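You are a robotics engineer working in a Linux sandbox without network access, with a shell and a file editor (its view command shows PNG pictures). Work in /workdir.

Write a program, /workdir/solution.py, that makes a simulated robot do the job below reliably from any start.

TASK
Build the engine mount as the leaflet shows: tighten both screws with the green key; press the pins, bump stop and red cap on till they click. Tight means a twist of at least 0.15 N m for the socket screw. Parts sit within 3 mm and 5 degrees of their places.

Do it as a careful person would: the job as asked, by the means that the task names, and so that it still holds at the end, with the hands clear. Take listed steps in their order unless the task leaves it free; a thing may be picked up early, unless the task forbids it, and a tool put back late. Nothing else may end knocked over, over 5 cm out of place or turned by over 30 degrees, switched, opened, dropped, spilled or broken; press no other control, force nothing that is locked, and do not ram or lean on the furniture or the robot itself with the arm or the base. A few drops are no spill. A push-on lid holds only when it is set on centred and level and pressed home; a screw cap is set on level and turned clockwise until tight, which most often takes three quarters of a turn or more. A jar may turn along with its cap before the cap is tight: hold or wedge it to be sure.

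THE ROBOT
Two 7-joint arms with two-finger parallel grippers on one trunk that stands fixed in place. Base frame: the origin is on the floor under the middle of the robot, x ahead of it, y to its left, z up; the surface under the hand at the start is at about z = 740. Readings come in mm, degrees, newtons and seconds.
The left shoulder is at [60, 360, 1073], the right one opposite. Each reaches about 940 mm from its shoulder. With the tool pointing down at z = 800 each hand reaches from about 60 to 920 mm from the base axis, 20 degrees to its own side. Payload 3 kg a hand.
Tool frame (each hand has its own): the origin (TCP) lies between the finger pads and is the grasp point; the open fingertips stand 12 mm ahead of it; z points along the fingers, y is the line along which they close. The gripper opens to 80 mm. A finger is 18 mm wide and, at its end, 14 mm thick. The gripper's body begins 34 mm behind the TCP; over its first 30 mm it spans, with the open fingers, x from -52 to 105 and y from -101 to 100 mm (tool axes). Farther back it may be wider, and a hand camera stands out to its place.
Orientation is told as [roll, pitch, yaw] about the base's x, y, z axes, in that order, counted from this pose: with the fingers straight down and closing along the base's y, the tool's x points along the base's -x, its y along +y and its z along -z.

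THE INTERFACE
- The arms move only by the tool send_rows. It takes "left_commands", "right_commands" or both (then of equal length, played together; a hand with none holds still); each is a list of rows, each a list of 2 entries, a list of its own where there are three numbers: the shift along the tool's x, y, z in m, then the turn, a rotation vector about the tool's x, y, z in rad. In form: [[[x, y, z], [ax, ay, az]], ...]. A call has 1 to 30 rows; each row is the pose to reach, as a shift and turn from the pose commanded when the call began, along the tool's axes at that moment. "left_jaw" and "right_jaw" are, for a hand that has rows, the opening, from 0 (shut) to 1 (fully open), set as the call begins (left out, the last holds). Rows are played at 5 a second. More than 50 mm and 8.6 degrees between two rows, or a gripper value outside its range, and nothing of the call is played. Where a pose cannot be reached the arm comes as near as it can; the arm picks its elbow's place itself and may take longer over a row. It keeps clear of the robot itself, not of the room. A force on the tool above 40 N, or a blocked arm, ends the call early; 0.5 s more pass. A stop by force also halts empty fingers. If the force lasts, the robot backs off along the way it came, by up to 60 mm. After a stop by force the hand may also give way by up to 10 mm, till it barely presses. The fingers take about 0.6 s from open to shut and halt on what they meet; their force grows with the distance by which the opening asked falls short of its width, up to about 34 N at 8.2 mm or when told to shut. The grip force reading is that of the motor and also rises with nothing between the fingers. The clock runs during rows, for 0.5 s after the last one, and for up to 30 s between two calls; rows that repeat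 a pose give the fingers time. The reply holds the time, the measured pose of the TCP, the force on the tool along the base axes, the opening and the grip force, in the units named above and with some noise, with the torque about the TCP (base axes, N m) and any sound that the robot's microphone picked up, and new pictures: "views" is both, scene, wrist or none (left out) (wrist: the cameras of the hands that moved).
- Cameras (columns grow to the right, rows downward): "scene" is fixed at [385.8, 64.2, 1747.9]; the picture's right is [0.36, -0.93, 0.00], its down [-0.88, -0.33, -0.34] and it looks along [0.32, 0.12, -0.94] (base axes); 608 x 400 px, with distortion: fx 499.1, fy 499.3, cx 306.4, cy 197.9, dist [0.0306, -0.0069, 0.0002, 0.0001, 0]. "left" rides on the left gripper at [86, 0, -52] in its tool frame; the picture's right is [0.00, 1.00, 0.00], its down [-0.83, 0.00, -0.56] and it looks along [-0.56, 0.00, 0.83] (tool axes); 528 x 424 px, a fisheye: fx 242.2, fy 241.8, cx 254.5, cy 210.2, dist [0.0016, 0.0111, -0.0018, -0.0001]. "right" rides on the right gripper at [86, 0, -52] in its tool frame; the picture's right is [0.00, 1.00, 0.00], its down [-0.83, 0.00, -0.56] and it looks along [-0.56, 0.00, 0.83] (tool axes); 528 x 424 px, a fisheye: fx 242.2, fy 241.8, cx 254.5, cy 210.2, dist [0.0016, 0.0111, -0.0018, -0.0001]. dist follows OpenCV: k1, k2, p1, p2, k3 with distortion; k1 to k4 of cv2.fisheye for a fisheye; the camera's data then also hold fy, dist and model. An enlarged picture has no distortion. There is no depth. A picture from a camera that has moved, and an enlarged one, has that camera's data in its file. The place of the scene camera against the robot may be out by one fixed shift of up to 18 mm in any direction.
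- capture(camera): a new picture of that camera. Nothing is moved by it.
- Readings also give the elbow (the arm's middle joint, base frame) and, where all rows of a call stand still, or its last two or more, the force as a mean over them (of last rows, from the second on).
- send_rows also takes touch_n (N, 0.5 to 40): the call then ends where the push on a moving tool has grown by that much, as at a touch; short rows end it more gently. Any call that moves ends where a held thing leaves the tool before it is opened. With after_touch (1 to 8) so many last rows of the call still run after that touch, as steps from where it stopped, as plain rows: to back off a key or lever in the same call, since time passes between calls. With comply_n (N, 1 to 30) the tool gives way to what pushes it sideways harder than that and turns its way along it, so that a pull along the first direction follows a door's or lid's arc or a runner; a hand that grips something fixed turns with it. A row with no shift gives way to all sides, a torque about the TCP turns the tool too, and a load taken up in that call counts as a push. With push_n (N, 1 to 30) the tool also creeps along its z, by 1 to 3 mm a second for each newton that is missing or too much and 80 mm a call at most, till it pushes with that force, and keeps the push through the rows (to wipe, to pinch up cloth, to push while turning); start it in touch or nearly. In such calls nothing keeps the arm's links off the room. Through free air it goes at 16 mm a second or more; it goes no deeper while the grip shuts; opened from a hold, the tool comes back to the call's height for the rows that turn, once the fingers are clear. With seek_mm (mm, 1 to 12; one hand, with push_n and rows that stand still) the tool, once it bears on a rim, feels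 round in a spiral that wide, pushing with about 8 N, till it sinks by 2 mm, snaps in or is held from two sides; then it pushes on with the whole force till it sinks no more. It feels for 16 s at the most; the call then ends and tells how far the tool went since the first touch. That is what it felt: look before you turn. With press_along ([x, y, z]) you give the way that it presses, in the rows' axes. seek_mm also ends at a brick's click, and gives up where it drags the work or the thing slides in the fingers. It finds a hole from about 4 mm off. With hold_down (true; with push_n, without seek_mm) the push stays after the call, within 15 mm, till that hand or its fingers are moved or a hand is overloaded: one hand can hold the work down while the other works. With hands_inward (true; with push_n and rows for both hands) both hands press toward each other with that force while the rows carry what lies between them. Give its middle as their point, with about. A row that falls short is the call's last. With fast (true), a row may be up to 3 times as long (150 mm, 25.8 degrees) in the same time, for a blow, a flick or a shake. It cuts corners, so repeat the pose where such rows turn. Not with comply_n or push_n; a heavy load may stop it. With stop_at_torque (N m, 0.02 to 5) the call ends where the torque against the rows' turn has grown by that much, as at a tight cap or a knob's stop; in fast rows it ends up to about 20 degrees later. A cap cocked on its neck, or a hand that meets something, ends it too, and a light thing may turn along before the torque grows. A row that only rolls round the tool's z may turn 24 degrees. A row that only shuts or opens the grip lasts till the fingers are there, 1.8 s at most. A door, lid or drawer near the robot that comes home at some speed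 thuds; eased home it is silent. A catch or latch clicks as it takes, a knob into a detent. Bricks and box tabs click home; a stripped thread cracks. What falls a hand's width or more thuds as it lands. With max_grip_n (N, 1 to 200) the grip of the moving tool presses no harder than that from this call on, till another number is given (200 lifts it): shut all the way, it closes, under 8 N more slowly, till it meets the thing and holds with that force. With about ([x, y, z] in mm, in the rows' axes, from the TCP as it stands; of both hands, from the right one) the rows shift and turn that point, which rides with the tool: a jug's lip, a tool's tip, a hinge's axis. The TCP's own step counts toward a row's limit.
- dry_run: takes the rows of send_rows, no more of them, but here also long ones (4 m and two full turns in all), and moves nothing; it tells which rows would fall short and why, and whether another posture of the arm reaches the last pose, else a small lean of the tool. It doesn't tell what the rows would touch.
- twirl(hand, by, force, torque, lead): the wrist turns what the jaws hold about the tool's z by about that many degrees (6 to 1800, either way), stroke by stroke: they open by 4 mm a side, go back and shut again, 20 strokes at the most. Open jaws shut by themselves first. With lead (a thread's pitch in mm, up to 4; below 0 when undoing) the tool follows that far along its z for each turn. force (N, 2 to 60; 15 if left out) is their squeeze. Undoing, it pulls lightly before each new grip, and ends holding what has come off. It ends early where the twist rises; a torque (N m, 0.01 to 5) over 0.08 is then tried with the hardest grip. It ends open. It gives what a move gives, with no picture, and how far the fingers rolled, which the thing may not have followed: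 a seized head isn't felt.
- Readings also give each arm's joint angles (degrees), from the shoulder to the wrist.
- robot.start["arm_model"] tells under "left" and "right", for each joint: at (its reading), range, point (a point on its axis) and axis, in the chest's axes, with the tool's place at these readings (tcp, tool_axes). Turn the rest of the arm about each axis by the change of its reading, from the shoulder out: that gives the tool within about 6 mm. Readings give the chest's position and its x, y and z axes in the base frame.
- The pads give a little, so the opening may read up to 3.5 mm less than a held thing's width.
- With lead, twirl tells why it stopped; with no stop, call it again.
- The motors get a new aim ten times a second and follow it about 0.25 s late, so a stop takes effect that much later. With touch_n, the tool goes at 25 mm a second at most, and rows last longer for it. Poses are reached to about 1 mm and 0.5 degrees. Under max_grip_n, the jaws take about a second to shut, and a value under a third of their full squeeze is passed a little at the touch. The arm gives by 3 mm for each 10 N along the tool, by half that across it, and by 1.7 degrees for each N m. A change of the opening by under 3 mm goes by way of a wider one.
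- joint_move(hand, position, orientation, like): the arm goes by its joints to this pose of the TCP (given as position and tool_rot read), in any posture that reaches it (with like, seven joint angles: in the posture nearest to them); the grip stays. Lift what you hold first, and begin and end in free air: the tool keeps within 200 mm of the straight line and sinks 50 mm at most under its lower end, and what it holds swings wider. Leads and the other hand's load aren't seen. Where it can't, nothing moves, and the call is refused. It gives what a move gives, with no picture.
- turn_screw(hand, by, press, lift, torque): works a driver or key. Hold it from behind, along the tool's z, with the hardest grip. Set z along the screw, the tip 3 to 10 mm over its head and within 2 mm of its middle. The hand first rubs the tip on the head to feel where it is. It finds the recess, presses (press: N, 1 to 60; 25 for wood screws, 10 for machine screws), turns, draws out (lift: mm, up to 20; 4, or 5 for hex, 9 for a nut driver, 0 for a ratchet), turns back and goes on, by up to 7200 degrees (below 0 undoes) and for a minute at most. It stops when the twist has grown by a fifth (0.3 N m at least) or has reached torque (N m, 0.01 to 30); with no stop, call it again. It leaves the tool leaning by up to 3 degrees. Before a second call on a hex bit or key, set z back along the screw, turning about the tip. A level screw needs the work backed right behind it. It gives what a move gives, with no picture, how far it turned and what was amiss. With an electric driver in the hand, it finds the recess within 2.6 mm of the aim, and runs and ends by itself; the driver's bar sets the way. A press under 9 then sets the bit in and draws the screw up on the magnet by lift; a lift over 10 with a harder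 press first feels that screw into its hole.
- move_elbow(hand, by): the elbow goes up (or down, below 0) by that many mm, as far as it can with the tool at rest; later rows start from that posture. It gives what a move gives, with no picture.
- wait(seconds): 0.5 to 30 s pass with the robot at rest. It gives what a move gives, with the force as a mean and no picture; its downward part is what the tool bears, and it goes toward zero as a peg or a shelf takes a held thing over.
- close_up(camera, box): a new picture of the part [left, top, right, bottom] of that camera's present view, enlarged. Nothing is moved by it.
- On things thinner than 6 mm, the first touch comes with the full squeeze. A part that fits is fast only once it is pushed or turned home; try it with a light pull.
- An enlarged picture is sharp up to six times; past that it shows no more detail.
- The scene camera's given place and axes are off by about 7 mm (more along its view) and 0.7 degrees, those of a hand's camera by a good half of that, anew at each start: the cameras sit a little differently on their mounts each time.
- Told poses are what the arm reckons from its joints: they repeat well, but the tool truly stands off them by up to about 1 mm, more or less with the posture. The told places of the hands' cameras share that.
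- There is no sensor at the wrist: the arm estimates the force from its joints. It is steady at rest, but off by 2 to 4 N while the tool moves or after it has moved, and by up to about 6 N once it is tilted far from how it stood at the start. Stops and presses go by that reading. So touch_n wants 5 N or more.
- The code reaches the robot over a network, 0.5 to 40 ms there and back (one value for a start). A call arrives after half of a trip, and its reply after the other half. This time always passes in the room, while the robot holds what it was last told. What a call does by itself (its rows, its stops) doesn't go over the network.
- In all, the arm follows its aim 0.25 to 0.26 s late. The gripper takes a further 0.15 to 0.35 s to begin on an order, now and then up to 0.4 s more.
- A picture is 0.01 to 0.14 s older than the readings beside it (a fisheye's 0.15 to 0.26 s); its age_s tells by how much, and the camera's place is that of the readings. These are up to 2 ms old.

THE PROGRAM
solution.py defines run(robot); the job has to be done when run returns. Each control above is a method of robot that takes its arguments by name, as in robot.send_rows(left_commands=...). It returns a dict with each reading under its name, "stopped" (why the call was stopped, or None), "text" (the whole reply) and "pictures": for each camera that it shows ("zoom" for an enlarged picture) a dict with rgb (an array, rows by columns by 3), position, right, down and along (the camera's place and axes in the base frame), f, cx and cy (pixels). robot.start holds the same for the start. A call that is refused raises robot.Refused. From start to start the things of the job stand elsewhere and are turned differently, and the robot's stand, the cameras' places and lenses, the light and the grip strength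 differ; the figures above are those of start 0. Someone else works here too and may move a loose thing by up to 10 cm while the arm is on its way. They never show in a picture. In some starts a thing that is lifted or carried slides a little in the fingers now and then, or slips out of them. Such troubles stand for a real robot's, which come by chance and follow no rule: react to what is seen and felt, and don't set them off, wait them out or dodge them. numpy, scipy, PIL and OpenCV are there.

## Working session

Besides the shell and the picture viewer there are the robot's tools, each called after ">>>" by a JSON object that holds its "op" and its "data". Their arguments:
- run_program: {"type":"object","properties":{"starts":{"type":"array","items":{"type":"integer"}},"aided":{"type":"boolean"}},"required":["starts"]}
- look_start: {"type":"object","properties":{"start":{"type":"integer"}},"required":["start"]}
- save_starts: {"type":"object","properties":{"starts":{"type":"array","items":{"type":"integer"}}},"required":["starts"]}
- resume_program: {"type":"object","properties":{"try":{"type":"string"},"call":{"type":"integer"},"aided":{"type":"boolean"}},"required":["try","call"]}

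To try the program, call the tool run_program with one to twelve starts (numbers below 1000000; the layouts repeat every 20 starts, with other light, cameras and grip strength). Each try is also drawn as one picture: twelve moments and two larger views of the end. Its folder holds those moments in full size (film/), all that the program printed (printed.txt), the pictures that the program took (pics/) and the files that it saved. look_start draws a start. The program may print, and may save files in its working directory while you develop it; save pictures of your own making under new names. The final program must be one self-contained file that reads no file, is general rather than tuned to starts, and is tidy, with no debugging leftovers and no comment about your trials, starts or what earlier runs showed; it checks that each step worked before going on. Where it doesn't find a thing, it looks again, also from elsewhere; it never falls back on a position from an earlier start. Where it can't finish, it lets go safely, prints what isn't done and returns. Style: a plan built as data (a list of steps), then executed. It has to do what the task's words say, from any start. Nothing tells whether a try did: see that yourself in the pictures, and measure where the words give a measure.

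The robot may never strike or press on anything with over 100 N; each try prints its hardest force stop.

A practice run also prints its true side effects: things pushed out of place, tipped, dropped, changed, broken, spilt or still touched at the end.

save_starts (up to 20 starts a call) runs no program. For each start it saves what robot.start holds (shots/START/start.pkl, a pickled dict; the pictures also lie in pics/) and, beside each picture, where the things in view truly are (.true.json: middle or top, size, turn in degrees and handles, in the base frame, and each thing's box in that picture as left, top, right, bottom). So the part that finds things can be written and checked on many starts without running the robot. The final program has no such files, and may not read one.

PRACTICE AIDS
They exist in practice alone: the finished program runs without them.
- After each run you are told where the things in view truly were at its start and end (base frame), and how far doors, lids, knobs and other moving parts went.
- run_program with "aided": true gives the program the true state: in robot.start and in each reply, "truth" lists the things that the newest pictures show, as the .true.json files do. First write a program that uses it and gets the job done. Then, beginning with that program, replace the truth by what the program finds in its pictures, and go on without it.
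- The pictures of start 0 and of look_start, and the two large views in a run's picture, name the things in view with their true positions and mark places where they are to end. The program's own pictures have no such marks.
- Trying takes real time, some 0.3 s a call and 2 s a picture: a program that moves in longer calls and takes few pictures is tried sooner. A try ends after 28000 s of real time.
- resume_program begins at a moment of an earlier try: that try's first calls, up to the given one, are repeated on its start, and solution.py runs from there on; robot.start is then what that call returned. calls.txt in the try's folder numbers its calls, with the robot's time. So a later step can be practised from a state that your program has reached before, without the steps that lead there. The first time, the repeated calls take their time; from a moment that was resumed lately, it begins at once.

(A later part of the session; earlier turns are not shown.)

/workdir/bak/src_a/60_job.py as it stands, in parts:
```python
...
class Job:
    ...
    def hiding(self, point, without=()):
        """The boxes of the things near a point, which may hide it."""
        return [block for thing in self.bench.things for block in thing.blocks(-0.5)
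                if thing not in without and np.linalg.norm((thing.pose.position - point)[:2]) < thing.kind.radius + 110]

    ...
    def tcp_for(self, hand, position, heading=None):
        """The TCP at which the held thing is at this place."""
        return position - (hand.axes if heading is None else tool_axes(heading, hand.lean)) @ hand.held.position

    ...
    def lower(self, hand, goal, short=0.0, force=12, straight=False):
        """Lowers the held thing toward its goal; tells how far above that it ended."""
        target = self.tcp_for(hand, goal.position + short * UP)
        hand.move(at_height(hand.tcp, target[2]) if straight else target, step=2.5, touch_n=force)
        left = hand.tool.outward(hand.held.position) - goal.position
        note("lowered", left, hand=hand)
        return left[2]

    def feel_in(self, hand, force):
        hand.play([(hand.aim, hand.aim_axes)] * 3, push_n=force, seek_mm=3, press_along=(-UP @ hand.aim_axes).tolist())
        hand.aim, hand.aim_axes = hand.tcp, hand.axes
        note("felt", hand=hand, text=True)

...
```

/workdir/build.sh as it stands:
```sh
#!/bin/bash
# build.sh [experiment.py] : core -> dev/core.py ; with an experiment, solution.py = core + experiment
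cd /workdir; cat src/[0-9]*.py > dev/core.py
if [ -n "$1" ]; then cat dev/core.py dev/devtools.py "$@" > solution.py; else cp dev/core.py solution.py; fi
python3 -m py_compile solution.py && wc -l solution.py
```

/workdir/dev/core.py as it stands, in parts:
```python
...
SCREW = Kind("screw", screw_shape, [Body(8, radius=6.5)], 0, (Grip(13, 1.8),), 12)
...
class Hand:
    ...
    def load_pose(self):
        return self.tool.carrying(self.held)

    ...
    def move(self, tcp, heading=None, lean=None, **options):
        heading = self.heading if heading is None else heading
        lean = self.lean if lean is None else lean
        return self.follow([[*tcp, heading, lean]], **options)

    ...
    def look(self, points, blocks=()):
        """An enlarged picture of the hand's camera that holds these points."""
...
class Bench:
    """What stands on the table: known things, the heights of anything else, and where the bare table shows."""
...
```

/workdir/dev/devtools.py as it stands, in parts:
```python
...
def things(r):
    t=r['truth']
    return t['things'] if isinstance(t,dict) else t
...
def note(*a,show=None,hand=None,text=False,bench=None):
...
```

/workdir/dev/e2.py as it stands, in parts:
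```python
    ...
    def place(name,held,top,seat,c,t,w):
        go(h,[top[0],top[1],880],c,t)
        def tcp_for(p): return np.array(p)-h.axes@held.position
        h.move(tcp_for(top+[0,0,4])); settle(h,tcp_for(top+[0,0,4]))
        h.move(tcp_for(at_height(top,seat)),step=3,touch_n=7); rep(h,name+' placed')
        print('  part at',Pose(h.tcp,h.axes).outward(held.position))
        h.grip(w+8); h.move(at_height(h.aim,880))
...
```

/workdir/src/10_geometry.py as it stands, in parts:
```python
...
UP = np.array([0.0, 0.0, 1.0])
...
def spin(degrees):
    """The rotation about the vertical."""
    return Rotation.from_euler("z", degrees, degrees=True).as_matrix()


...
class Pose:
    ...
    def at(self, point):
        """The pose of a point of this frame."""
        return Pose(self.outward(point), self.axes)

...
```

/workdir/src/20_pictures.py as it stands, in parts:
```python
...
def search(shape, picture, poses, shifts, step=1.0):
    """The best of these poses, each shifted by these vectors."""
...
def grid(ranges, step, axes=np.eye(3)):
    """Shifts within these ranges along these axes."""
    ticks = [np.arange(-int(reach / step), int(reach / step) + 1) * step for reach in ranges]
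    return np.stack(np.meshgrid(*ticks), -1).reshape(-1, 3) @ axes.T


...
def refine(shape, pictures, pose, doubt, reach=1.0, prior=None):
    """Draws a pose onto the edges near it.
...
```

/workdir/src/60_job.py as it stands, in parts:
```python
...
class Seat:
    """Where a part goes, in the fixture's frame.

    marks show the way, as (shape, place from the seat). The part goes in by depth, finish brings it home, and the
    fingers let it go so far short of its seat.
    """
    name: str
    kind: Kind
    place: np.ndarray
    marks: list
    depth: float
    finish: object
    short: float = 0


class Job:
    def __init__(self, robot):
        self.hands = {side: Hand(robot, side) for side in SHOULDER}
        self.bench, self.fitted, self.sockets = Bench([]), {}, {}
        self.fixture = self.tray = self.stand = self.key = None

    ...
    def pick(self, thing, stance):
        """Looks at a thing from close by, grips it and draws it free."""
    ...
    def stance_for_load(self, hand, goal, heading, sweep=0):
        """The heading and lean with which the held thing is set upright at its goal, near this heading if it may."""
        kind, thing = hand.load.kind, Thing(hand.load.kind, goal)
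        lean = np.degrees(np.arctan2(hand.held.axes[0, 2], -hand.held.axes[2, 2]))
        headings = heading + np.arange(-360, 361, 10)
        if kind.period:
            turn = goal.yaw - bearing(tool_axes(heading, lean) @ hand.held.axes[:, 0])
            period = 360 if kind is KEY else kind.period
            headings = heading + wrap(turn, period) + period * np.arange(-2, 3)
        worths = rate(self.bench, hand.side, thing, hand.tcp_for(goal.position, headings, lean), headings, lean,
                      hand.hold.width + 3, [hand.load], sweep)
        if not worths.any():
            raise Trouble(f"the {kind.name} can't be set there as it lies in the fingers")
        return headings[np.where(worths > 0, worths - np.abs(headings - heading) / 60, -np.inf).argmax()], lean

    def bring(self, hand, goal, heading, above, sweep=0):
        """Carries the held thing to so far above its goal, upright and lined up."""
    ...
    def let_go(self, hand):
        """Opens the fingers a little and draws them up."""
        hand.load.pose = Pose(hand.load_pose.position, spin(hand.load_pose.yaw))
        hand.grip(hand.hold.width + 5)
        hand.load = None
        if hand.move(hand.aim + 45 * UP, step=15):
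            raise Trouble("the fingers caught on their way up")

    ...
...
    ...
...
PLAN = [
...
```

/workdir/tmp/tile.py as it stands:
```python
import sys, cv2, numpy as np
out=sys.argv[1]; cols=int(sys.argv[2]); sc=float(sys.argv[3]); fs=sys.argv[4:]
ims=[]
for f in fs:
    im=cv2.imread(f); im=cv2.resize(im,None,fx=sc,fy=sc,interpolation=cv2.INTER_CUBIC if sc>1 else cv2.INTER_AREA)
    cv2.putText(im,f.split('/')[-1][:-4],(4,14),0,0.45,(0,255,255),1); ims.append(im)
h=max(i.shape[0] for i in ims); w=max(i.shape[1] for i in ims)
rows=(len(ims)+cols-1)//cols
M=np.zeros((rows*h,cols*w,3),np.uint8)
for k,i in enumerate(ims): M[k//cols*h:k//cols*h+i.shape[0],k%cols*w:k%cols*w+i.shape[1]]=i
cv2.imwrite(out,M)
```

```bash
            loose = sorted(self.loose(kind), key=lambda thing: np.linalg.norm(thing.pose.position - goal.position))
            if not loose:
                raise Trouble(f"no {kind.name} is in sight")
            picks = {thing: ways_to_take(self.bench, thing) for thing in loose}
            direct = [best_transfer(thing, goal, picks[thing], places) for thing in loose]
            best = max(direct, key=lambda transfer: min(transfer.worth, 0.4))
            note("choose", kind.name, *(transfer.worth for transfer in direct), best.pick, best.place)
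            if best.worth >= 0.4 or (kind.peg and best.thing):
                return best
            stopover = max((best_stopover(self.bench, thing, picks[thing], goal.position - [130, 0, 0], places)
                            for thing in loose if not kind.peg), key=lambda transfer: transfer.worth, default=Transfer())
            if stopover.worth > best.worth + 0.25:
                self.carry(stopover)
            elif best.thing:
                return best
            elif not any(self.move_aside(other) for thing in loose for other in self.loose(RING, BUSH, ARM, PLATE, CAP)
                         if other is not thing and other.clearance(thing.rim()).min() < 90
                         and ways_to_take(self.bench, thing, [other])):
                break
        raise Trouble(f"the hands find no way to bring a {kind.name} to its seat")

    def sight(self, hand, seat, goal, stance):
        """Where a seat is by its marks."""
        places, shifts = [], []
        for shape, place in seat.marks:
            mark = goal.at(place)
            picture = self.look_down_on(hand, mark.position, stance.heading, stance.lean)
            pose = search(shape, picture, [mark], grid([4, 4, 0], 0.4), 0.5)
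            pose, share = refine(shape, [picture], pose, [3, 3, 0, 0, 0, 0], 0.8)
            note("sight", pose.position, pose.position - mark.position, share, show=(picture, shape, pose))
            if share < 0.3:
                raise Trouble(f"the seat for the {seat.kind.name} doesn't show")
            places.append(mark.position)
            shifts.append(pose.position - mark.position)
        turn = wrap(bearing(np.diff(np.add(places, shifts), axis=0)) - bearing(np.diff(places, axis=0))).sum()
        return Pose(goal.position + np.mean(shifts, axis=0), spin(goal.yaw + turn))

    def height_above(self, hand, seat, goal):
        """How far above its seat a part shows, and the share of its edges that do."""
        kind, middle = seat.kind, goal.at(seat.depth / 2 * UP)
        frame = np.vstack([Thing(kind, pose).frame(4) for pose in (goal, goal.at(seat.depth * UP))])
        picture = hand.look(frame, self.bench.hiding(goal.position))
        pose = search(kind.shape, picture, [middle], grid([0.6, 0.6, seat.depth / 2 + 2], 0.6), 0.8)
        upright = Pose(at_height(goal.position, pose.position[2]), goal.axes)
        pose, share = refine(kind.shape, [picture], pose, [0.1, 0.1, 3, 0, 0, kind.period > 0], 1.0, upright)
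        note("placed", pose.position - goal.position, share, show=(picture, kind.shape, pose))
        return pose.position[2] - goal.position[2], share

    def fit(self, seat):
        """Brings a part to its seat and home."""
        kind, goal = seat.kind, self.fixture.pose.at(seat.place)
        sweep = THREAD_SWEEP * (kind is SCREW)
        places = stances(self.bench, Thing(kind, goal.at(seat.short * UP)), 2.5, period=kind.period, sweep=sweep)
        transfer = self.choose(kind, goal, places)
        hand, thing = self.hands[transfer.pick.side], transfer.thing
        goal = self.sight(hand, seat, goal, transfer.place)
        self.pick(thing, transfer.pick)
        self.bring(hand, goal.at(seat.short * UP), transfer.place.heading, seat.depth - seat.short + 3, sweep)
        seat.finish(self, hand, goal.at(seat.short * UP))
        self.bench.things.remove(thing)
        self.let_go(hand)
        self.height_above(hand, seat, goal)
        if kind is not SCREW:
            thing.pose = goal
        self.bench.things.append(thing)
        self.fitted[seat.name] = thing

    def slide_home(self, hand, goal):
        """Lowers the held thing all the way, feeling for the way in wherever it sticks."""
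        for attempt in range(4):
            hand.lower(goal.position - 1.5 * UP, 8, straight=attempt > 0)
            if hand.load_pose.position[2] < goal.position[2] + 1.8:
                return
            hand.feel_in(9 + 2 * attempt)
        raise Trouble(f"the {hand.load.kind.name} doesn't go down")

    def press_home(self, hand, goal):
        """Presses the held part in till it clicks."""
        hand.sounds.clear()
        hand.lower(goal.position, 8)
        if hand.load_pose.position[2] > goal.position[2] + 6:
            hand.feel_in(9)
        for force, beyond in ((25, 10), (36, 18)):
            if "snap" not in hand.sounds:
                hand.lower(goal.position - beyond * UP, force, straight=True)
        if "snap" not in hand.sounds:
            raise Trouble(f"the {hand.load.kind.name} didn't click")
        hand.move(hand.tcp)

    def start_thread(self, hand, goal):
        """Sets the held screw into its post and turns it with the fingers till a light pull shows that it has caught."""
        heading = hand.heading
        hand.lower(goal.position + 1.5 * UP, 8)
        if hand.load_pose.position[2] > goal.position[2] + 3.5:
            hand.feel_in(8)
        for attempt in range(4):
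            hand.lower(goal.position - 5 * UP, 7, straight=True)
            if hand.load_pose.position[2] > goal.position[2] + 1.2:
                hand.feel_in(8)
            resting = hand.load_pose.position
            hand.turn_load(resting - (2 + attempt) * UP, np.linspace(heading, heading - THREAD_SWEEP, 5))
            pressed = hand.tcp
            hand.move(pressed + 4 * UP, step=3, rest=2)
            note("pull", hand.tcp - pressed, resting - goal.position, hand=hand)
            if hand.tcp[2] < pressed[2] + 1.8:
                hand.move(pressed)
                return
            hand.turn_load(resting + UP, np.linspace(heading - THREAD_SWEEP, heading, 5))
        raise Trouble("the screw's thread doesn't catch")

    # ------------------------------------------------------------ the key

    def take_key(self):
        """Looks at how the screws' sockets stand, and takes the key so that it has long strokes over both."""
        screws = [thing for thing in self.fitted.values() if thing.kind is SCREW]

        def rating(stance):
            ranges = [stroke_range(stance.side, screw.pose.outward((HANDLE + 2) * UP), stance.lean) for screw in screws]
            return min((high - low - 9) // 60 + min(comfort, 1.5) for low, high, comfort in ranges) + min(stance.worth, 0.6)

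        stance = max(ways_to_take(self.bench, self.key).values(), key=rating, default=None)
        if stance is None:
            raise Trouble("the hands find no way to take the key")
        hand = self.hands[stance.side]
        for screw in screws:
            low, high, _ = stroke_range(stance.side, screw.pose.outward((HANDLE + 2) * UP), stance.lean)
            picture = self.look_down_on(hand, screw.pose.outward(8 * UP), (low + high) / 2, 0)
            pose = fit_standing(SCREW, [picture], screw.pose, 3)[0]
            pose = search(socket_shape, picture, [pose.spun(turn) for turn in range(-30, 30, 5)], grid([0.3, 0.3, 0], 0.15), 0.3)
            pose, share = refine(socket_shape, [picture], pose, [0.3, 0.3, 0, 0, 0, 10], 0.4)
            note("socket", pose.position, pose.position - screw.pose.position, pose.yaw, share, (low, high), show=(picture, socket_shape, pose))
            screw.pose = pose
        self.pick(self.key, stance)
        return hand

    def enter_socket(self, hand, screw, low, high):
        """Sets the key into a screw's socket, at a heading that leaves a long stroke; tells whether it went in."""
        top = screw.pose.outward(8 * UP)
        fits = hand.heading + screw.pose.yaw - hand.load_pose.yaw - 90
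        heading = high - (high - fits) % 60
        lifted = at_height(top, max(hand.load_pose.position[2], top[2] + 2.5))
        hand.follow([[*hand.tcp_for(at_height(hand.load_pose.position, lifted[2]), hand.heading + 3), hand.heading + 3, hand.lean],
                     *([*hand.tcp_for(lifted, turn), turn, hand.lean] for turn in np.linspace(hand.heading + 3, heading, 9))],
                    step=6, turn=8, rest=2)
        hand.lower(top - (SOCKET_DEPTH + 3) * UP, 7, step=4)
        if hand.load_pose.position[2] > top[2] - 3:
            hand.feel_in(8)
        return abs(hand.load_pose.position[2] - top[2] + SOCKET_DEPTH) < 2.5

    def tighten(self, seat):
        """Turns a screw down with the key, stroke by stroke, till the twist has risen twice running."""
        hand = next((hand for hand in self.hands.values() if hand.load is self.key), None) or self.take_key()
        screw, seated, misses = self.fitted[seat.name], self.fixture.pose.outward(seat.place)[2], 0
        for stroke in range(70):
            if stroke == 0 or misses:
                low, high, _ = stroke_range(hand.side, screw.pose.outward((HANDLE + 2) * UP), hand.lean)
                for _ in range(3):
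                    lean = np.degrees(np.arctan2(hand.held.axes[0, 2], -hand.held.axes[2, 2]))
                    self.travel(hand, hand.tcp_for(screw.pose.outward(24 * UP), high - 30, lean), high - 30, lean,
                                travel_height(KEY, hand.hold, lean))
                    if not self.check_load(hand):
                        break
                lean = np.degrees(np.arctan2(hand.held.axes[0, 2], -hand.held.axes[2, 2]))
                hand.move(hand.tcp_for(screw.pose.outward(11 * UP), hand.heading, lean), lean=lean, step=6)
            if not self.enter_socket(hand, screw, low, high):
                misses += 1
                note("MISS", misses, hand.load_pose.position - screw.pose.position)
                if misses > 5:
                    raise Trouble("the key doesn't go into the socket")
                screw.pose = screw.pose.spun(20 * (misses > 1))
                continue
            misses, tip = 0, hand.load_pose.position
            tight = hand.turn_load(tip - 1.2 * UP, np.linspace(hand.heading, low, 13), stop_at_torque=0.35)
            tip = hand.load_pose.position
            note("stroke", stroke, tight, tip, hand.heading, hand.reading("moment"))
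            screw.pose = Pose(at_height(screw.pose.position, tip[2] + SOCKET_DEPTH - 8), spin(hand.load_pose.yaw + 96))
            if tight and hand.turn_load(tip - UP, hand.heading - np.arange(2, 25, 2), turn=2, stop_at_torque=0.4):
                note("tight", tip[2] + SOCKET_DEPTH - 8 - seated, hand=hand)
                if tip[2] + SOCKET_DEPTH - 8 > seated + 2.5:
                    raise Trouble("the screw jams before it is seated")
                hand.turn_load(tip, [hand.heading + 4])
                hand.move(hand.aim + 15 * UP, step=5)
                return
        raise Trouble("the screw doesn't come tight")

    def return_key(self):
        for hand in self.hands.values():
            if hand.load is self.key:
                self.put_back(hand)

    # ------------------------------------------------------------ when something goes wrong

    def put_back(self, hand):
        """Sets the held thing down where it came from."""
        goal = hand.load.pose
        heading, _ = self.stance_for_load(hand, goal, bearing(goal.position - SHOULDER[hand.side]) + 180)
        self.set_down(hand, goal, heading)

    def recover(self):
        """Empties the hands and looks at the table anew."""
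        for hand in self.hands.values():
            if hand.holds():
                self.put_back(hand)
            hand.load = None
        if self.stand:
            self.survey()

    def carry_out(self, step):
        """Does a step, and tries again after any trouble; tells whether it is done."""
        for attempt in range(5):
            try:
                if attempt:
                    self.recover()
                step.action(self, *step.arguments)
                return True
            except Trouble as trouble:
                print(f"{step.name}: {trouble}")
                note("TROUBLE", trouble)
        return False

    def withdraw(self):
        """Lets go of anything that is still held, and takes the hands away."""
        for hand in self.hands.values():
            with contextlib.suppress(Trouble):
                if hand.holds():
                    self.put_back(hand)
                self.park(hand)


# ---------------------------------------------------------------- the plan

@dataclass
class Step:
    name: str
    action: object
    arguments: tuple = ()


def on_each_post(name, kind, height, short=0.0):
    rise = POST_TOP - height
    return [Seat(f"{name} {number}", kind, post + height * UP, [(post_shape, rise * UP)], rise, Job.slide_home, short)
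            for number, post in enumerate(POSTS, 1)]


def on_both_posts(kind, height):
    marks = [(post_shape, post + (POST_TOP - height) * UP) for post in POSTS]
    return Seat(kind.name, kind, height * UP, marks, POST_TOP - height, Job.slide_home)


def in_deck(name, kind, hole):
    return Seat(name, kind, hole + 30 * UP, [(hole_shape, 0 * UP)], kind.peg, Job.press_home)


THREAD_SWEEP = 40
UNDER_ARM = [*on_each_post("lower ring", RING, 20, short=6), *on_each_post("bush", BUSH, 30)]
STACK = [on_both_posts(ARM, 30), *on_each_post("upper ring", RING, 62), on_both_posts(PLATE, POST_TOP)]
SCREWS = [Seat(f"screw {number}", SCREW, post + (POST_TOP + 5) * UP, [(hole_shape, 0 * UP)], SCREW.peg, Job.start_thread, 7)
          for number, post in enumerate(POSTS, 1)]
ON_DECK = [*(in_deck(f"pin {number}", PIN, hole) for number, hole in enumerate(PIN_HOLES, 1)),
           in_deck(STOP.name, STOP, STOP_HOLE), Seat(CAP.name, CAP, STUD + 30 * UP, [(stud_shape, 16 * UP)], 16, Job.press_home)]
SEATS = UNDER_ARM + STACK + SCREWS + ON_DECK

PLAN = [
    Step("find the parts", Job.set_out),
    *(Step(f"fit the {seat.name}", Job.fit, (seat,)) for seat in UNDER_ARM),
    Step("make room for the cast arm", Job.make_room),
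    *(Step(f"fit the {seat.name}", Job.fit, (seat,)) for seat in STACK + SCREWS),
    *(Step(f"tighten {seat.name}", Job.tighten, (seat,)) for seat in SCREWS),
    Step("put the key back", Job.return_key),
    *(Step(f"press on the {seat.name}", Job.fit, (seat,)) for seat in ON_DECK),
]


def run(robot):
    job, steps = Job(robot), list(PLAN)
    while steps and job.carry_out(steps[0]):
        steps.pop(0)
    job.withdraw()
    print("not done: " + "; ".join(step.name for step in steps) if steps else "the engine mount is built")
''')

p='src/10_geometry.py'; s=open(p).read()
s=s.replace("import itertools\n","import contextlib\nimport itertools\n",1).replace("TABLE = 740.0\n","CUBE = np.array(list(itertools.product((-1.0, 1.0), repeat=3)))\nTABLE = 740.0\n")
open(p,'w').write(s)
p='src/20_pictures.py'; s=open(p).read()
s=s.replace('''def edge_pixels(''','''def placed(shape, pose):
    """A shape that has this pose in the frame in which it is fitted."""
    def moved(eye):
        edges = shape(pose.inward(eye))
        return np.column_stack([pose.outward(edges[:, :3]), edges[:, 3:6] @ pose.axes.T, edges[:, 6]])

    return moved


def edge_pixels(''')
open(p,'w').write(s)

p='dev/devtools.py'; s=open(p).read()
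s=s[:s.index('def steps(')]+'''def steps(job,first=0,last=99):
    for i,step in list(enumerate(PLAN))[first:last]:
        if i: save(job,f'state{i}.pkl')
        note('== STEP',i,step.name,'t',job.hands['right'].reply['time_s'])
        try:
            if not job.carry_out(step): print('FAILED',i,step.name); note('FAILED'); break
        except Exception:
            note(traceback.format_exc()); print(traceback.format_exc()[-600:]); return
    else: save(job,f'state{i+1}.pkl')
    if last==99: job.withdraw()
    note('== END')
'''
s=s.replace("if ('sound' in key or 'hear' in key) and r[key]: note('SOUND',key,r[key])","if ('sound' in key or 'hear' in key) and r[key]: note('SOUND',key,r[key])\n            st=r.get('stopped')\n            if st and not any(w in st for w in ('as much as was asked','bears again','amount asked')): note('STOP',st)")
open(p,'w').write(s)
EOF
cat dev/e6.py; cat > dev/full.py <<'EOF'
def run(robot):
    steps(Job(Counted(robot)))
EOF
./build.sh dev/full.py
```

```text
def run(robot):
    steps(Job(Counted(robot)))
1706 solution.py
```

```bash
cd /workdir && python3 - <<'EOF'
p='src/60_job.py'; s=open(p).read()
s=s.replace('''    fingers let it go so far short of its seat.
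    """''','''    fingers let it go so far short of its seat. inner shows the seat itself where the mark is only its mouth.
    """''')
s=s.replace("    short: float = 0\n\n\nclass Job","    short: float = 0\n    inner: object = None\n\n\nclass Job")
s=s.replace('''        """Where a seat is by its marks."""''','''        """Where a seat's mouth and the seat itself are, by its marks."""''')
s=s.replace('''        return Pose(goal.position + np.mean(shifts, axis=0), spin(goal.yaw + turn))
''','''        mouth = Pose(goal.position + np.mean(shifts, axis=0), spin(goal.yaw + turn))
        if seat.inner:
            pose = search(seat.inner, picture, [mouth], grid([2, 2, 0], 0.15), 0.25)
            pose, share = refine(seat.inner, [picture], pose, [2, 2, 0, 0, 0, 0], 0.3)
            note("inner", pose.position - mouth.position, share, show=(picture, seat.inner, pose))
            return mouth, pose if share > 0.4 else mouth
        return mouth, mouth
''')
s=s.replace('''        kind, goal = seat.kind, self.fixture.pose.at(seat.place)
        sweep =''','''        if seat.name in self.fitted:
            return
        kind, goal = seat.kind, self.fixture.pose.at(seat.place)
        sweep =''')
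s=s.replace('''        goal = self.sight(hand, seat, goal, transfer.place)
        self.pick(thing, transfer.pick)
        self.bring(hand, goal.at(seat.short * UP), transfer.place.heading, seat.depth - seat.short + 3, sweep)
        seat.finish(self, hand, goal.at(seat.short * UP))
        self.bench.things.remove(thing)
        self.let_go(hand)
        self.height_above(hand, seat, goal)
        if kind is not SCREW:
            thing.pose = goal
        self.bench.things.append(thing)
        self.fitted[seat.name] = thing
''','''        mouth, goal = self.sight(hand, seat, goal, transfer.place)
        self.pick(thing, transfer.pick)
        self.bring(hand, mouth.at(seat.short * UP), transfer.place.heading, seat.depth - seat.short + 3, sweep)
        seat.finish(self, hand, goal.at(seat.short * UP))
        self.fitted[seat.name] = thing
        self.let_go(hand)
        self.height_above(hand, seat, goal, thing)
        thing.pose = goal.at(seat.short * UP * (kind is SCREW))
''')
s=s.replace("def height_above(self, hand, seat, goal):","def height_above(self, hand, seat, goal, thing):").replace("picture = hand.look(frame, self.bench.hiding(goal.position))","picture = hand.look(frame, self.bench.hiding(goal.position, [thing]))")
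s=s.replace('''        hand.lower(goal.position + 1.5 * UP, 8)
        if hand.load_pose.position[2] > goal.position[2] + 3.5:
            hand.feel_in(8)
''','''        hand.lower(goal.position + 2 * UP, 8, straight=True)
        if hand.load_pose.position[2] > goal.position[2] + 3.5:
            hand.feel_in(8)
        hand.move(hand.tcp_for(goal.position + 2 * UP))
''')
s=s.replace("SCREW.peg, Job.start_thread, 7)","SCREW.peg, Job.start_thread, 7, bore_shape)")
s=s.replace("        self.bench, self.fitted, self.sockets = Bench([]), {}, {}\n","        self.bench, self.fitted = Bench([]), {}\n")
open(p,'w').write(s)
EOF
./build.sh dev/full.py
```

```text
1713 solution.py
```

>>> {"op": "run_program", "data": {"starts": [2,9]}}

```text
start 2: the program ran to its end; ended at 135 s after 62 calls; force stops 0; side effects: em ring is still touched; picture: runs/024_start2/film.png
truly, at the start (base frame, mm): rubber ring middle [733.0, -119.0, 745.0], turned -80.0 degrees; rubber ring middle [729.0, 18.0, 745.0], turned 64.0 degrees; rubber ring middle [635.0, 195.0, 745.0], turned 79.0 degrees; rubber ring middle [662.0, 120.0, 745.0], turned -23.0 degrees; mount bush middle [767.0, 94.0, 756.0], turned -23.0 degrees; mount bush middle [821.0, 84.0, 756.0], turned -60.0 degrees; cast mount arm middle [624.0, -91.0, 756.0], turned 177.0 degrees; ribbed top plate middle [684.0, -268.0, 748.0], turned -176.0 degrees; socket screw middle [714.0, -341.0, 754.0], turned -90.0 degrees; socket screw middle [714.0, -385.0, 754.0], turned -90.0 degrees; locating pin middle [714.0, -429.0, 761.0], turned -90.0 degrees; locating pin middle [762.0, -385.0, 761.0], turned -90.0 degrees; orange bump stop middle [762.0, -341.0, 761.0], turned -90.0 degrees; red thread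 cap middle [809.0, -550.0, 750.0], turned -139.0 degrees; green plug middle [770.0, 283.0, 763.0], turned 90.0 degrees; green plug middle [770.0, 337.0, 763.0], turned 90.0 degrees
truly, at the end (base frame, mm): rubber ring middle [818.0, -115.0, 835.0], turned 100.0 degrees; rubber ring middle [729.0, 18.0, 745.0], turned 64.0 degrees; rubber ring middle [635.0, 195.0, 745.0], turned 79.0 degrees; rubber ring middle [662.0, 120.0, 745.0], turned -23.0 degrees; mount bush middle [767.0, 94.0, 756.0], turned -23.0 degrees; mount bush middle [821.0, 84.0, 756.0], turned -60.0 degrees; cast mount arm middle [624.0, -91.0, 756.0], turned 177.0 degrees; ribbed top plate middle [684.0, -268.0, 748.0], turned -176.0 degrees; socket screw middle [714.0, -341.0, 754.0], turned -90.0 degrees; socket screw middle [714.0, -385.0, 754.0], turned -90.0 degrees; locating pin middle [714.0, -429.0, 761.0], turned -90.0 degrees; locating pin middle [762.0, -385.0, 761.0], turned -90.0 degrees; orange bump stop middle [762.0, -341.0, 761.0], turned -90.0 degrees; red thread cap middle [809.0, -550.0, 750.0], turned -139.0 degrees; mount foot middle [818.0, -160.0, 782.0], turned -90.0 degrees; engine mount leaflet middle [1054.0, -240.0, 873.0], turned -73.0 degrees
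fit the lower ring 1: the ring can't be set there as it lies in the fingers
fit the lower ring 1: the ring can't be set there as it lies in the fingers
fit the lower ring 1: the ring can't be set there as it lies in the fingers
fit the lower ring 1: the ring can't be set there as it lies in the fingers
fit the lower ring 1: the ring can't be set there as it lies in the fingers
FAILED 1 fit the lower ring 1

start 9: the program ran to its end; ended at 127 s after 62 calls; force stops 0; side effects: em ring is still touched; picture: runs/024_start9/film.png
truly, at the start (base frame, mm): rubber ring middle [800.0, 237.0, 745.0], turned 103.0 degrees; rubber ring middle [668.0, 214.0, 745.0], turned 155.0 degrees; rubber ring middle [722.0, -62.0, 745.0], turned 15.0 degrees; rubber ring middle [617.0, 128.0, 745.0], turned 179.0 degrees; mount bush middle [809.0, -252.0, 756.0], turned 98.0 degrees; mount bush middle [865.0, 138.0, 756.0], turned -104.0 degrees; cast mount arm middle [622.0, -56.0, 756.0], turned -85.0 degrees; ribbed top plate middle [622.0, -207.0, 748.0], turned 30.0 degrees; socket screw middle [714.0, -241.0, 754.0], turned -90.0 degrees; socket screw middle [714.0, -285.0, 754.0], turned -90.0 degrees; locating pin middle [714.0, -329.0, 761.0], turned -90.0 degrees; locating pin middle [762.0, -285.0, 761.0], turned -90.0 degrees; orange bump stop middle [762.0, -241.0, 761.0], turned -90.0 degrees; red thread cap middle [708.0, 1.0, 750.0], turned 39.0 degrees; green t-handle key middle [858.0, -280.0, 792.0], turned -90.0 degrees; green plug middle [770.0, 383.0, 763.0], turned 90.0 degrees
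truly, at the end (base frame, mm): rubber ring middle [800.0, 237.0, 745.0], turned 103.0 degrees; rubber ring middle [668.0, 214.0, 745.0], turned 155.0 degrees; rubber ring middle [817.0, -15.0, 835.0], turned 45.0 degrees; rubber ring middle [617.0, 128.0, 745.0], turned 179.0 degrees; mount bush middle [809.0, -252.0, 756.0], turned 98.0 degrees; mount bush middle [865.0, 138.0, 756.0], turned -104.0 degrees; cast mount arm middle [622.0, -56.0, 756.0], turned -85.0 degrees; ribbed top plate middle [622.0, -207.0, 748.0], turned 30.0 degrees; socket screw middle [714.0, -241.0, 754.0], turned -90.0 degrees; socket screw middle [714.0, -285.0, 754.0], turned -90.0 degrees; locating pin middle [714.0, -329.0, 761.0], turned -90.0 degrees; locating pin middle [762.0, -285.0, 761.0], turned -90.0 degrees; orange bump stop middle [762.0, -241.0, 761.0], turned -90.0 degrees; red thread cap middle [708.0, 1.0, 750.0], turned 39.0 degrees; mount foot middle [818.0, -60.0, 782.0], turned -90.0 degrees; engine mount leaflet middle [1067.0, -38.0, 873.0], turned -79.0 degrees
fit the lower ring 1: the ring can't be set there as it lies in the fingers
fit the lower ring 1: the ring can't be set there as it lies in the fingers
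fit the lower ring 1: the ring can't be set there as it lies in the fingers
fit the lower ring 1: the ring can't be set there as it lies in the fingers
fit the lower ring 1: the ring can't be set there as it lies in the fingers
FAILED 1 fit the lower ring 1
```

```bash
cd /workdir && tail -22 runs/024_start2/log.txt | cut -c1-230
```

```text
[45] found plate 0.74[ 684.19 -267.68]
[45] found ring 0.83[635.07 194.63] 0.74[727.94  17.84] 0.71[661.42 120.3 ] 0.70[ 732.49 -119.65] 0.08[530.11 630.12]
[45] found bush 0.39[765.99  93.44] 0.29[820.33  83.63] 0.13[756.36 639.18]
[45] found cap 0.80[ 808.07 -549.87] 0.23[ 985.32 -111.05]
[50] tray bump stop 0.53[ 762.34 -341.29] 0.11[ 713.2 -428.3] 0.11[ 762.11 -428.44]
[50] tray screw 0.57[ 714.44 -385.01] 0.41[ 714.53 -341.2 ] 0.12[ 762.58 -387.75]
[50] tray pin 0.49[ 762.23 -385.09] 0.37[ 714.47 -428.81] 0.06[ 760.92 -426.74]
[50] clutter
[50] == STEP 1 fit the lower ring 1 t 97.90
[50] choose ring 1.38 1.38 1.38 1.38 <r c150 t20 w40 tip2 turn0 0.98> <r c330 t20 w40 tip2 turn0 0.98>
[52] sight [ 818.18 -115.52  812.  ] [-0.17 -0.65  0.  ] 0.99 #2
[55] pick ring <r c150 t20 w40 tip2 turn0 0.98> [ 732.82 -119.15  740.  ] [ 0.33  0.5  -0.  ] 0.83 #3
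[58] gripped | p=[ 732.2 -119.2  756. ] F=[-1.3 -0.8  0.6] M=[ 0.   -0.1   0.17] w=38.5 q=[ 8 65 13 63  2 67 44] 
[62] in hand  [-0.1  -0.13 -0.45] [ 0.   -1.75 -0.  ] 0.72 #4
[62]    firm [-0.   -0.13  0.  ] [ 0. -0. -0.] 0.40
[62] TROUBLE the ring can't be set there as it lies in the fingers
[62] TROUBLE the ring can't be set there as it lies in the fingers
[62] TROUBLE the ring can't be set there as it lies in the fingers
[62] TROUBLE the ring can't be set there as it lies in the fingers
[62] TROUBLE the ring can't be set there as it lies in the fingers
[62] FAILED
[62] == END
```

```bash
cd /workdir && sed -i 's/hand.hold.width + 3, \[hand.load\], sweep)/hand.hold.width + 5, [hand.load], sweep)/' src/60_job.py && ./build.sh dev/full.py
```

```text
1713 solution.py
```

>>> {"op": "run_program", "data": {"starts": [2,9]}}

```text
start 2: the program ran to its end; ended at 1218 s after 524 calls; force stops 0; side effects: em key is still touched; picture: runs/025_start2/film.png
truly, at the start (base frame, mm): rubber ring middle [733.0, -119.0, 745.0], turned -80.0 degrees; rubber ring middle [729.0, 18.0, 745.0], turned 64.0 degrees; rubber ring middle [635.0, 195.0, 745.0], turned 79.0 degrees; rubber ring middle [662.0, 120.0, 745.0], turned -23.0 degrees; mount bush middle [767.0, 94.0, 756.0], turned -23.0 degrees; mount bush middle [821.0, 84.0, 756.0], turned -60.0 degrees; cast mount arm middle [624.0, -91.0, 756.0], turned 177.0 degrees; ribbed top plate middle [684.0, -268.0, 748.0], turned -176.0 degrees; socket screw middle [714.0, -341.0, 754.0], turned -90.0 degrees; socket screw middle [714.0, -385.0, 754.0], turned -90.0 degrees; locating pin middle [714.0, -429.0, 761.0], turned -90.0 degrees; locating pin middle [762.0, -385.0, 761.0],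 turned -90.0 degrees; orange bump stop middle [762.0, -341.0, 761.0], turned -90.0 degrees; red thread cap middle [809.0, -550.0, 750.0], turned -139.0 degrees; green plug middle [770.0, 283.0, 763.0], turned 90.0 degrees; green plug middle [770.0, 337.0, 763.0], turned 90.0 degrees
truly, at the end (base frame, mm): rubber ring middle [818.0, -115.0, 765.0], turned 89.0 degrees; rubber ring middle [817.0, -205.0, 765.0], turned -117.0 degrees; rubber ring middle [817.0, -205.0, 807.0], turned 6.0 degrees; rubber ring middle [818.0, -115.0, 807.0], turned 178.0 degrees; mount bush middle [818.0, -115.0, 786.0], turned -90.0 degrees; mount bush middle [817.0, -205.0, 786.0], turned 0.0 degrees; cast mount arm middle [793.0, -160.0, 786.0], turned -90.0 degrees; ribbed top plate middle [818.0, -161.0, 821.0], turned 89.0 degrees; socket screw middle [818.0, -115.0, 815.0], turned -55.0 degrees; socket screw middle [818.0, -205.0, 815.0], turned 37.0 degrees; locating pin middle [714.0, -429.0, 761.0], turned -90.0 degrees; locating pin middle [762.0, -385.0, 761.0], turned -90.0 degrees; orange bump stop middle [762.0, -341.0, 761.0], turned -90.0 degrees; red thread cap middle [809.0, -550.0, 750.0], turned -139.0 degrees; green t-handle key middle [816.0, -205.0, 883.0], turned -55.0 degrees; mount foot middle [818.0, -160.0, 782.0], turned -90.0 degrees
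fit the bush 2: no bush is in sight
fit the upper ring 1: the ring is no longer where it was
fit the screw 1: the screw can't be set there as it lies in the fingers
put the key back: the key can't be set there as it lies in the fingers
put the key back: the key can't be set there as it lies in the fingers
put the key back: the key can't be set there as it lies in the fingers
put the key back: the key can't be set there as it lies in the fingers
put the key back: the key can't be set there as it lies in the fingers
FAILED 14 put the key back

start 9: the program ran to its end; ended at 553 s after 260 calls; force stops 0; side effects: em arm is still touched; picture: runs/025_start9/film.png
truly, at the start (base frame, mm): rubber ring middle [800.0, 237.0, 745.0], turned 103.0 degrees; rubber ring middle [668.0, 214.0, 745.0], turned 155.0 degrees; rubber ring middle [722.0, -62.0, 745.0], turned 15.0 degrees; rubber ring middle [617.0, 128.0, 745.0], turned 179.0 degrees; mount bush middle [809.0, -252.0, 756.0], turned 98.0 degrees; mount bush middle [865.0, 138.0, 756.0], turned -104.0 degrees; cast mount arm middle [622.0, -56.0, 756.0], turned -85.0 degrees; ribbed top plate middle [622.0, -207.0, 748.0], turned 30.0 degrees; socket screw middle [714.0, -241.0, 754.0], turned -90.0 degrees; socket screw middle [714.0, -285.0, 754.0], turned -90.0 degrees; locating pin middle [714.0, -329.0, 761.0], turned -90.0 degrees; locating pin middle [762.0, -285.0, 761.0], turned -90.0 degrees; orange bump stop middle [762.0, -241.0, 761.0], turned -90.0 degrees; red thread cap middle [708.0, 1.0, 750.0], turned 39.0 degrees; green t-handle key middle [858.0, -280.0, 792.0], turned -90.0 degrees; green plug middle [770.0, 383.0, 763.0], turned 90.0 degrees
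truly, at the end (base frame, mm): rubber ring middle [800.0, 237.0, 745.0], turned 103.0 degrees; rubber ring middle [668.0, 214.0, 745.0], turned 155.0 degrees; rubber ring middle [818.0, -14.0, 765.0], turned 65.0 degrees; rubber ring middle [819.0, -105.0, 765.0], turned 18.0 degrees; mount bush middle [817.0, -15.0, 786.0], turned 122.0 degrees; mount bush middle [818.0, -105.0, 786.0], turned 92.0 degrees; cast mount arm middle [792.0, -57.0, 853.0], turned -82.0 degrees; ribbed top plate middle [622.0, -207.0, 748.0], turned 30.0 degrees; socket screw middle [714.0, -241.0, 754.0], turned -90.0 degrees; socket screw middle [714.0, -285.0, 754.0], turned -90.0 degrees; locating pin middle [714.0, -329.0, 761.0], turned -90.0 degrees; locating pin middle [762.0, -285.0, 761.0], turned -90.0 degrees; orange bump stop middle [762.0, -241.0, 761.0], turned -90.0 degrees; red thread cap middle [708.0, 1.0, 750.0], turned 39.0 degrees; mount foot middle [818.0, -60.0, 782.0], turned -90.0 degrees; green t-handle key middle [858.0, -280.0, 792.0], turned -90.0 degrees
fit the bush 1: the bush is no longer where it was
fit the bush 2: no bush is in sight
fit the cast arm: the cast arm doesn't go down
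fit the cast arm: the cast arm can't be set there as it lies in the fingers
fit the cast arm: the cast arm can't be set there as it lies in the fingers
fit the cast arm: the cast arm can't be set there as it lies in the fingers
fit the cast arm: the cast arm can't be set there as it lies in the fingers
FAILED 6 fit the cast arm
```

```bash
cd /workdir; cat > dev/lg.sh <<'EOF'
#!/bin/bash
# lg.sh run pattern : compact log
grep -v -e "clutter" -e "gripped" /workdir/runs/$1/log.txt | sed -e 's/ q=\[[^]]*\]//; s/ M=\[[^]]*\]//; s/stopped in row.*//; s/  */ /g; s/\[ /[/g; s/ \]/]/g' | cut -c1-${2:-170}
EOF
chmod +x dev/lg.sh; dev/lg.sh 025_start2 150 | grep -v -e "stroke" -e "found" -e "tray" | awk '/STEP 13/{exit} {print}' | grep -v "^\[[0-9]*\] lowered" | tail -n +4
```

```text
[42] camera 23 [2.41 0.71 -4.53 -0.12 -0.24 0.06 -0.18 -1. -0.1] 0.15
[44] fingers [0. 0.13 0.] 0.50
[50] == STEP 1 fit the lower ring 1 t 99.70
[50] choose ring 1.38 1.38 1.38 1.38 <r c150 t20 w40 tip2 turn0 0.98> <r c320 t20 w40 tip2 turn0 0.98>
[52] sight [818.15 -114.73 812.] [0.24 0.36 -0.] 0.99 #2
[55] pick ring <r c150 t20 w40 tip2 turn0 0.98> [732.61 -119.14 740.] [0.46 0.53 -0.] 0.64 #3
[62] in hand [-0.53 0.13 -1.07] [0. -2.07 -0.] 0.76 #4
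[62] firm [-0.17 0.11 -0.] [0. 0. -0.] 0.42
[65] felt | p=[817.2 -115.7 777.8] F=[0.7 1.4 -0.2] w=38.5 the right tool went since the : [-1.3, -1.2, -0.1] 
[69] placed [-0.49 -0.56 -0.18] 0.80 #5
[69] == STEP 2 fit the lower ring 2 t 152.20
[69] choose ring 1.38 1.38 1.38 <r c110 t20 w40 tip2 turn0 0.98> <r c290 t20 w40 tip2 turn0 0.98>
[72] sight [818.11 -205.53 812.] [0.19 -0.43 -0.] 0.98 #6
[76] pick ring <r c110 t20 w40 tip2 turn0 0.98> [728.97 17.98 740.] [0.75 -0.18 -0.] 0.62 #7
[84] in hand [-0.62 0.15 -0.59] [0. -1.73 -0.] 0.67 #8
[84] firm [-0.45 0.15 0.] [0. -0. -0.] 0.42
[89] placed [-0.45 -0.16 -1.87] 0.91 #9
[89] == STEP 3 fit the bush 1 t 194.90
[89] choose bush 1.35 <r c380 t25 w28 tip14 turn0 0.99> <r c310 t25 w28 tip14 turn0 0.99>
[92] sight [817.91 -116.15 812.] [-0.01 -1.06 -0.] 0.99 #10
[95] pick bush <r c380 t25 w28 tip14 turn0 0.99> [767.46 93.43 740.] [1.34 -0.28 -0.] 0.74 #11
[102] in hand [-0.4 0.06 -0.63] [0. -0.46 -0.] 0.78 #12
[102] firm [-0.17 0.09 0.] [0. -0. -0.] 0.72
[107] placed [0.38 0.35 0.84] 0.48 #13
[107] == STEP 4 fit the bush 2 t 225.90
[107] TROUBLE no bush is in sight
[126] choose bush 0.49 <r c390 t40 w28 tip14 turn0 0.34> <r c90 t40 w28 tip14 turn0 0.99>
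[128] sight [818.05 -205.3 812.] [0.13 -0.21 -0.] 0.99 #15
[132] pick bush <r c390 t40 w28 tip14 turn0 0.34> [822.25 84.09 740.] [1.73 0.09 -0.] 0.92 #16
[140] in hand [-0.23 0.07 -0.82] [0. -0.4 0.] 0.80 #17
[140] firm [0.14 0.07 -0.] [-0. -0. -0.] 0.68
[145] placed [0.74 0.07 -0.02] 0.78 #18
[145] == STEP 5 make room for the cast arm t 313.40
[145] room plate [684.22 -268.87 740.] 1.00 25.68
[145] == STEP 6 fit the cast arm t 313.40
[145] choose cast arm 1.25 <r c177 t0 w20 tip15.5 turn270 1.00> <r c270 t0 w20 tip15.5 turn270 0.98>
[149] sight [817.5 -114.05 812.] [-0.41 1.04 -0.] 0.97 #19
[151] sight [818.33 -205.7 812.] [0.41 -0.61 -0.] 0.91 #20
[154] pick cast arm <r c177 t0 w20 tip15.5 turn270 1.00> [622.49 -115.63 740.] [-0.29 0.64 -0.] 0.62 #21
[161] in hand [-0.67 0.22 -0.77] [-0. -0.15 -0.] 0.50 #22
[161] firm [0.06 0.41 -0.] [0.45 -0.19 -0.31] 0.50
[166] placed [-0.01 0.11 -0.48] 0.45 #23
[166] == STEP 7 fit the upper ring 1 t 357.00
[166] choose ring 1.37 1.37 <r c120 t20 w40 tip2 turn0 0.98> <r c310 t20 w40 tip2 turn0 0.98>
[169] sight [817.48 -115.21 812.] [-0.44 -0.12 -0.] 0.99 #24
[173] pick ring <r c120 t20 w40 tip2 turn0 0.98> [665.51 116.09 740.] [3.72 -4.68 -0.] 0.02 #25
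[173] TROUBLE the ring is no longer where it was
[192] choose ring 1.37 1.37 <r c110 t20 w40 tip2 turn0 0.98> <r c310 t20 w40 tip2 turn0 0.98>
[194] sight [817.47 -115.34 812.] [-0.44 -0.25 -0.] 0.99 #27
[198] pick ring <r c110 t20 w40 tip2 turn0 0.98> [598.32 59.03 740.] [0.14 -0.53 -0.] 0.57 #28
[206] in hand [-0.7 -0.01 0.21] [-0. -1.57 0.] 0.54 #29
[206] firm [-0.91 0.04 0.] [-0. -0. -0.] 0.41
[211] placed [-0.24 -0.01 -0.99] 0.90 #30
[211] == STEP 8 fit the upper ring 2 t 448.60
[211] choose ring 1.37 <r c360 t20 w40 tip2 turn0 0.98> <r c290 t20 w40 tip2 turn0 0.98>
[214] sight [817.8 -205.12 812.] [-0.12 -0.03 -0.] 0.93 #31
[217] pick ring <r c360 t20 w40 tip2 turn0 0.98> [636.23 194.42 740.] [0.52 -0.89 -0.] 0.79 #32
[224] in hand [-0.72 0.14 -0.43] [0. -1.85 -0.] 0.70 #33
[224] firm [-0.61 0.12 0.] [0. -0. 0.] 0.35
[227] felt | p=[817.3 -205.3 817.8] F=[1.4 -0.1 1.5] w=38.2 the right tool went since the : [-1.3, 0.5, -0.2] 
[231] placed [-0.32 0.2 -0.58] 0.73 #34
[231] == STEP 9 fit the plate t 484.90
[231] choose plate 1.39 <r c184 t20 w14 tip7 turn270 1.00> <r c90 t20 w14 tip7 turn270 0.99>
[235] sight [817.95 -116.64 812.] [0.04 -1.54 -0.] 0.99 #35
[237] sight [817.84 -204.26 812.] [-0.07 0.84 -0.] 0.99 #36
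[240] pick plate <r c184 t20 w14 tip7 turn270 1.00> [684.19 -267.87 740.] [0.46 0.86 -0.] 0.40 #37
[247] in hand [-0.11 -0.1 -2.14] [-0. 0.45 0.] 0.75 #38
[247] firm [0.36 0.01 -0.] [0.03 -0.95 0.01] 0.59
[252] placed [-0.08 -0.21 -1.36] 0.48 #39
[252] == STEP 10 fit the screw 1 t 522.20
[252] choose screw 1.12 1.12 <r c290 t40 w13 tip1.8 turn0 0.88> <r c90 t40 w13 tip1.8 turn0 0.94>
[255] sight [817.05 -115.74 817.] [-0.86 -0.64 0.] 0.96 #40
[255] inner [0.67 0.38 0.] 0.47 #41
[259] pick screw <r c290 t40 w13 tip1.8 turn0 0.88> [713.69 -341.69 756.] [-0.9 -1.48 0.] 0.72 #42
[268] in hand SLID [-2.05 -0.07 -4.79] [-0. 12.35 0.] 0.84 #43
[268] firm [0.05 -0. 0.] [0. -0. -0.] 0.64
[268] TROUBLE the screw can't be set there as it lies in the fingers
[273] in hand SLID [3.61 0.23 8.96] [0. -18.99 -0.] 0.85 #44
[273] firm [-0.14 0.04 -0.] [-0. 0. 0.] 0.85
[276] felt | p=[715.4 -338.6 770.5] F=[-1.4 0.4 3.5] w=11.9 the right tool went since the : [-0.4, 0.6, -11.8] 
[298] choose screw 1.12 1.12 <r c290 t40 w13 tip1.8 turn0 0.88> <r c90 t40 w13 tip1.8 turn0 0.94>
[300] sight [816.92 -115.16 817.] [-0.99 -0.07 0.] 0.97 #46
[300] inner [0.64 0.44 0.] 0.47 #47
[304] pick screw <r c290 t40 w13 tip1.8 turn0 0.88> [713.78 -341.72 756.] [-0.36 -0.44 0.] 0.73 #48
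[313] in hand SLID [-2.19 -0.1 -5.06] [-0. 12.96 -0.] 0.83 #49
[313] firm [0.09 -0.03 -0.] [-0. -0. -0.] 0.60
[317] in hand SLID [1.27 0.05 6.18] [-0. -12.28 -0.] 0.91 #50
[317] firm [0.09 -0.04 -0.] [-0. 0. -0.] 0.76
[321] in hand SLID [-2.37 -0.06 -5.65] [-0. 12.38 -0.] 0.83 #51
[321] firm [0.05 -0.02 -0.] [0. -0. -0.] 0.62
[325] in hand SLID [1.14 0.18 6.03] [-0. -12.42 -0.] 0.91 #52
[325] firm [0.01 0.09 -0.] [-0. -0. -0.] 0.76
[331] pull [-0.1 0. 0.1] [0.3 -0.25 0.27] | p=[818.1 -115.1 839.9] F=[0.4 -1.5 -11.3] w=11.9 
[335] placed [1. -0.28 3.97] 0.60 #53
[335] == STEP 11 fit the screw 2 t 672.70
[335] choose screw 1.25 <r c120 t20 w13 tip1.8 turn0 0.88> <r c320 t20 w13 tip1.8 turn0 0.98>
[338] sight [813.66 -205.82 817.] [-4.26 -0.73 -0.] 0.36 #54
[338] inner [0.68 0.16 0.] 0.16 #55
[341] pick screw <r c120 t20 w13 tip1.8 turn0 0.88> [714.2 -384.92 756.] [-0.2 -0.15 0.] 0.81 #56
[349] in hand [0.08 -0.23 -0.49] [-0. 2.94 0.] 0.83 #57
[349] firm [0.39 -0.12 0.] [-0. 0. 0.] 0.55
[355] pull [0.2 0.3 3.8] [0.5 0.37 0.6] | p=[815.5 -205. 844.] F=[-1.5 0.2 1.5] w=11.5 
[359] pull [0.6 -0.1 0.] [2.13 0.22 0.3] | p=[818.4 -205.5 839.3] F=[-1.8 0. -9.3] w=11.5 
[363] placed [0.09 0.03 4.21] 0.02 #58
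[363] == STEP 12 tighten screw 1 t 729.50
[365] socket [817.46 -115.65 824.] [-0.09 -0.92 -0.] -5.70 0.18 (np.float64(126.0), np.float64(261.0)) #59
[367] socket [816.23 -207.85 824.] [2.57 -2.02 -0.] 19.35 0.14 (np.float64(117.0), np.float64(252.0)) #60
[371] pick key <r c180 t-25 w70 tip71.7 turn180 0.96> [857.45 -380. 744.] [-0.03 0.44 -0.] 0.81 #61
[379] in hand [-1.95 0.08 -0.49] [0. -0.02 0.] 0.90 #62
[379] firm [-0.06 0.12 0.] [-0.03 0.99 0.02] 0.81
[383] felt | p=[818. -115.8 912.2] F=[2.4 3.5 5.2] w=69.8 the right tool went since the : [-0.3, -1.4, -1.4]
[390] felt | p=[814.7 -118.5 903.1] F=[0.6 -0.8 -0.9] w=69.8 the right tool went since the : [-3.7, -1.1, -13.9] 
[390] MISS 1 [-5.5 -4.65 -7.04]
[394] in hand [-2.22 -0.94 0.62] [-0. -2.36 -0.] 0.38 #63
[394] firm [-2.56 -0.16 0.] [-1.12 -2.29 0.06] 0.72
[398] felt | p=[820.3 -116.4 911.7] F=[-0.1 -0.8 1.] w=69.8 the right tool went since the : [1.7, 2.9, -5.3] 
[442] tight 1.74 | p=[814.3 -117.3 908.] F=[2.3 0.5 -0.2] w=69.8 
```

```bash
cd /workdir && sed -n '146,152p;232,238p' runs/025_start2/calls.txt | cut -c1-200; cd runs/025_start2; python3 ../../tmp/tile.py ../../tmp/a.png 4 0.7 v019* v020* v035* v036* v040* v054* v059* v060* v043* v053* v058* v063*
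```

```text
146 316.6 s send_rows
147 323.1 s send_rows
148 324.8 s send_rows
149 324.8 s close_up
150 326.8 s send_rows
151 326.8 s close_up
152 331.5 s send_rows
232 486.2 s send_rows
233 492.8 s send_rows
234 494.9 s send_rows
235 494.9 s close_up
236 496.4 s send_rows
237 496.4 s close_up
238 500.0 s send_rows
```

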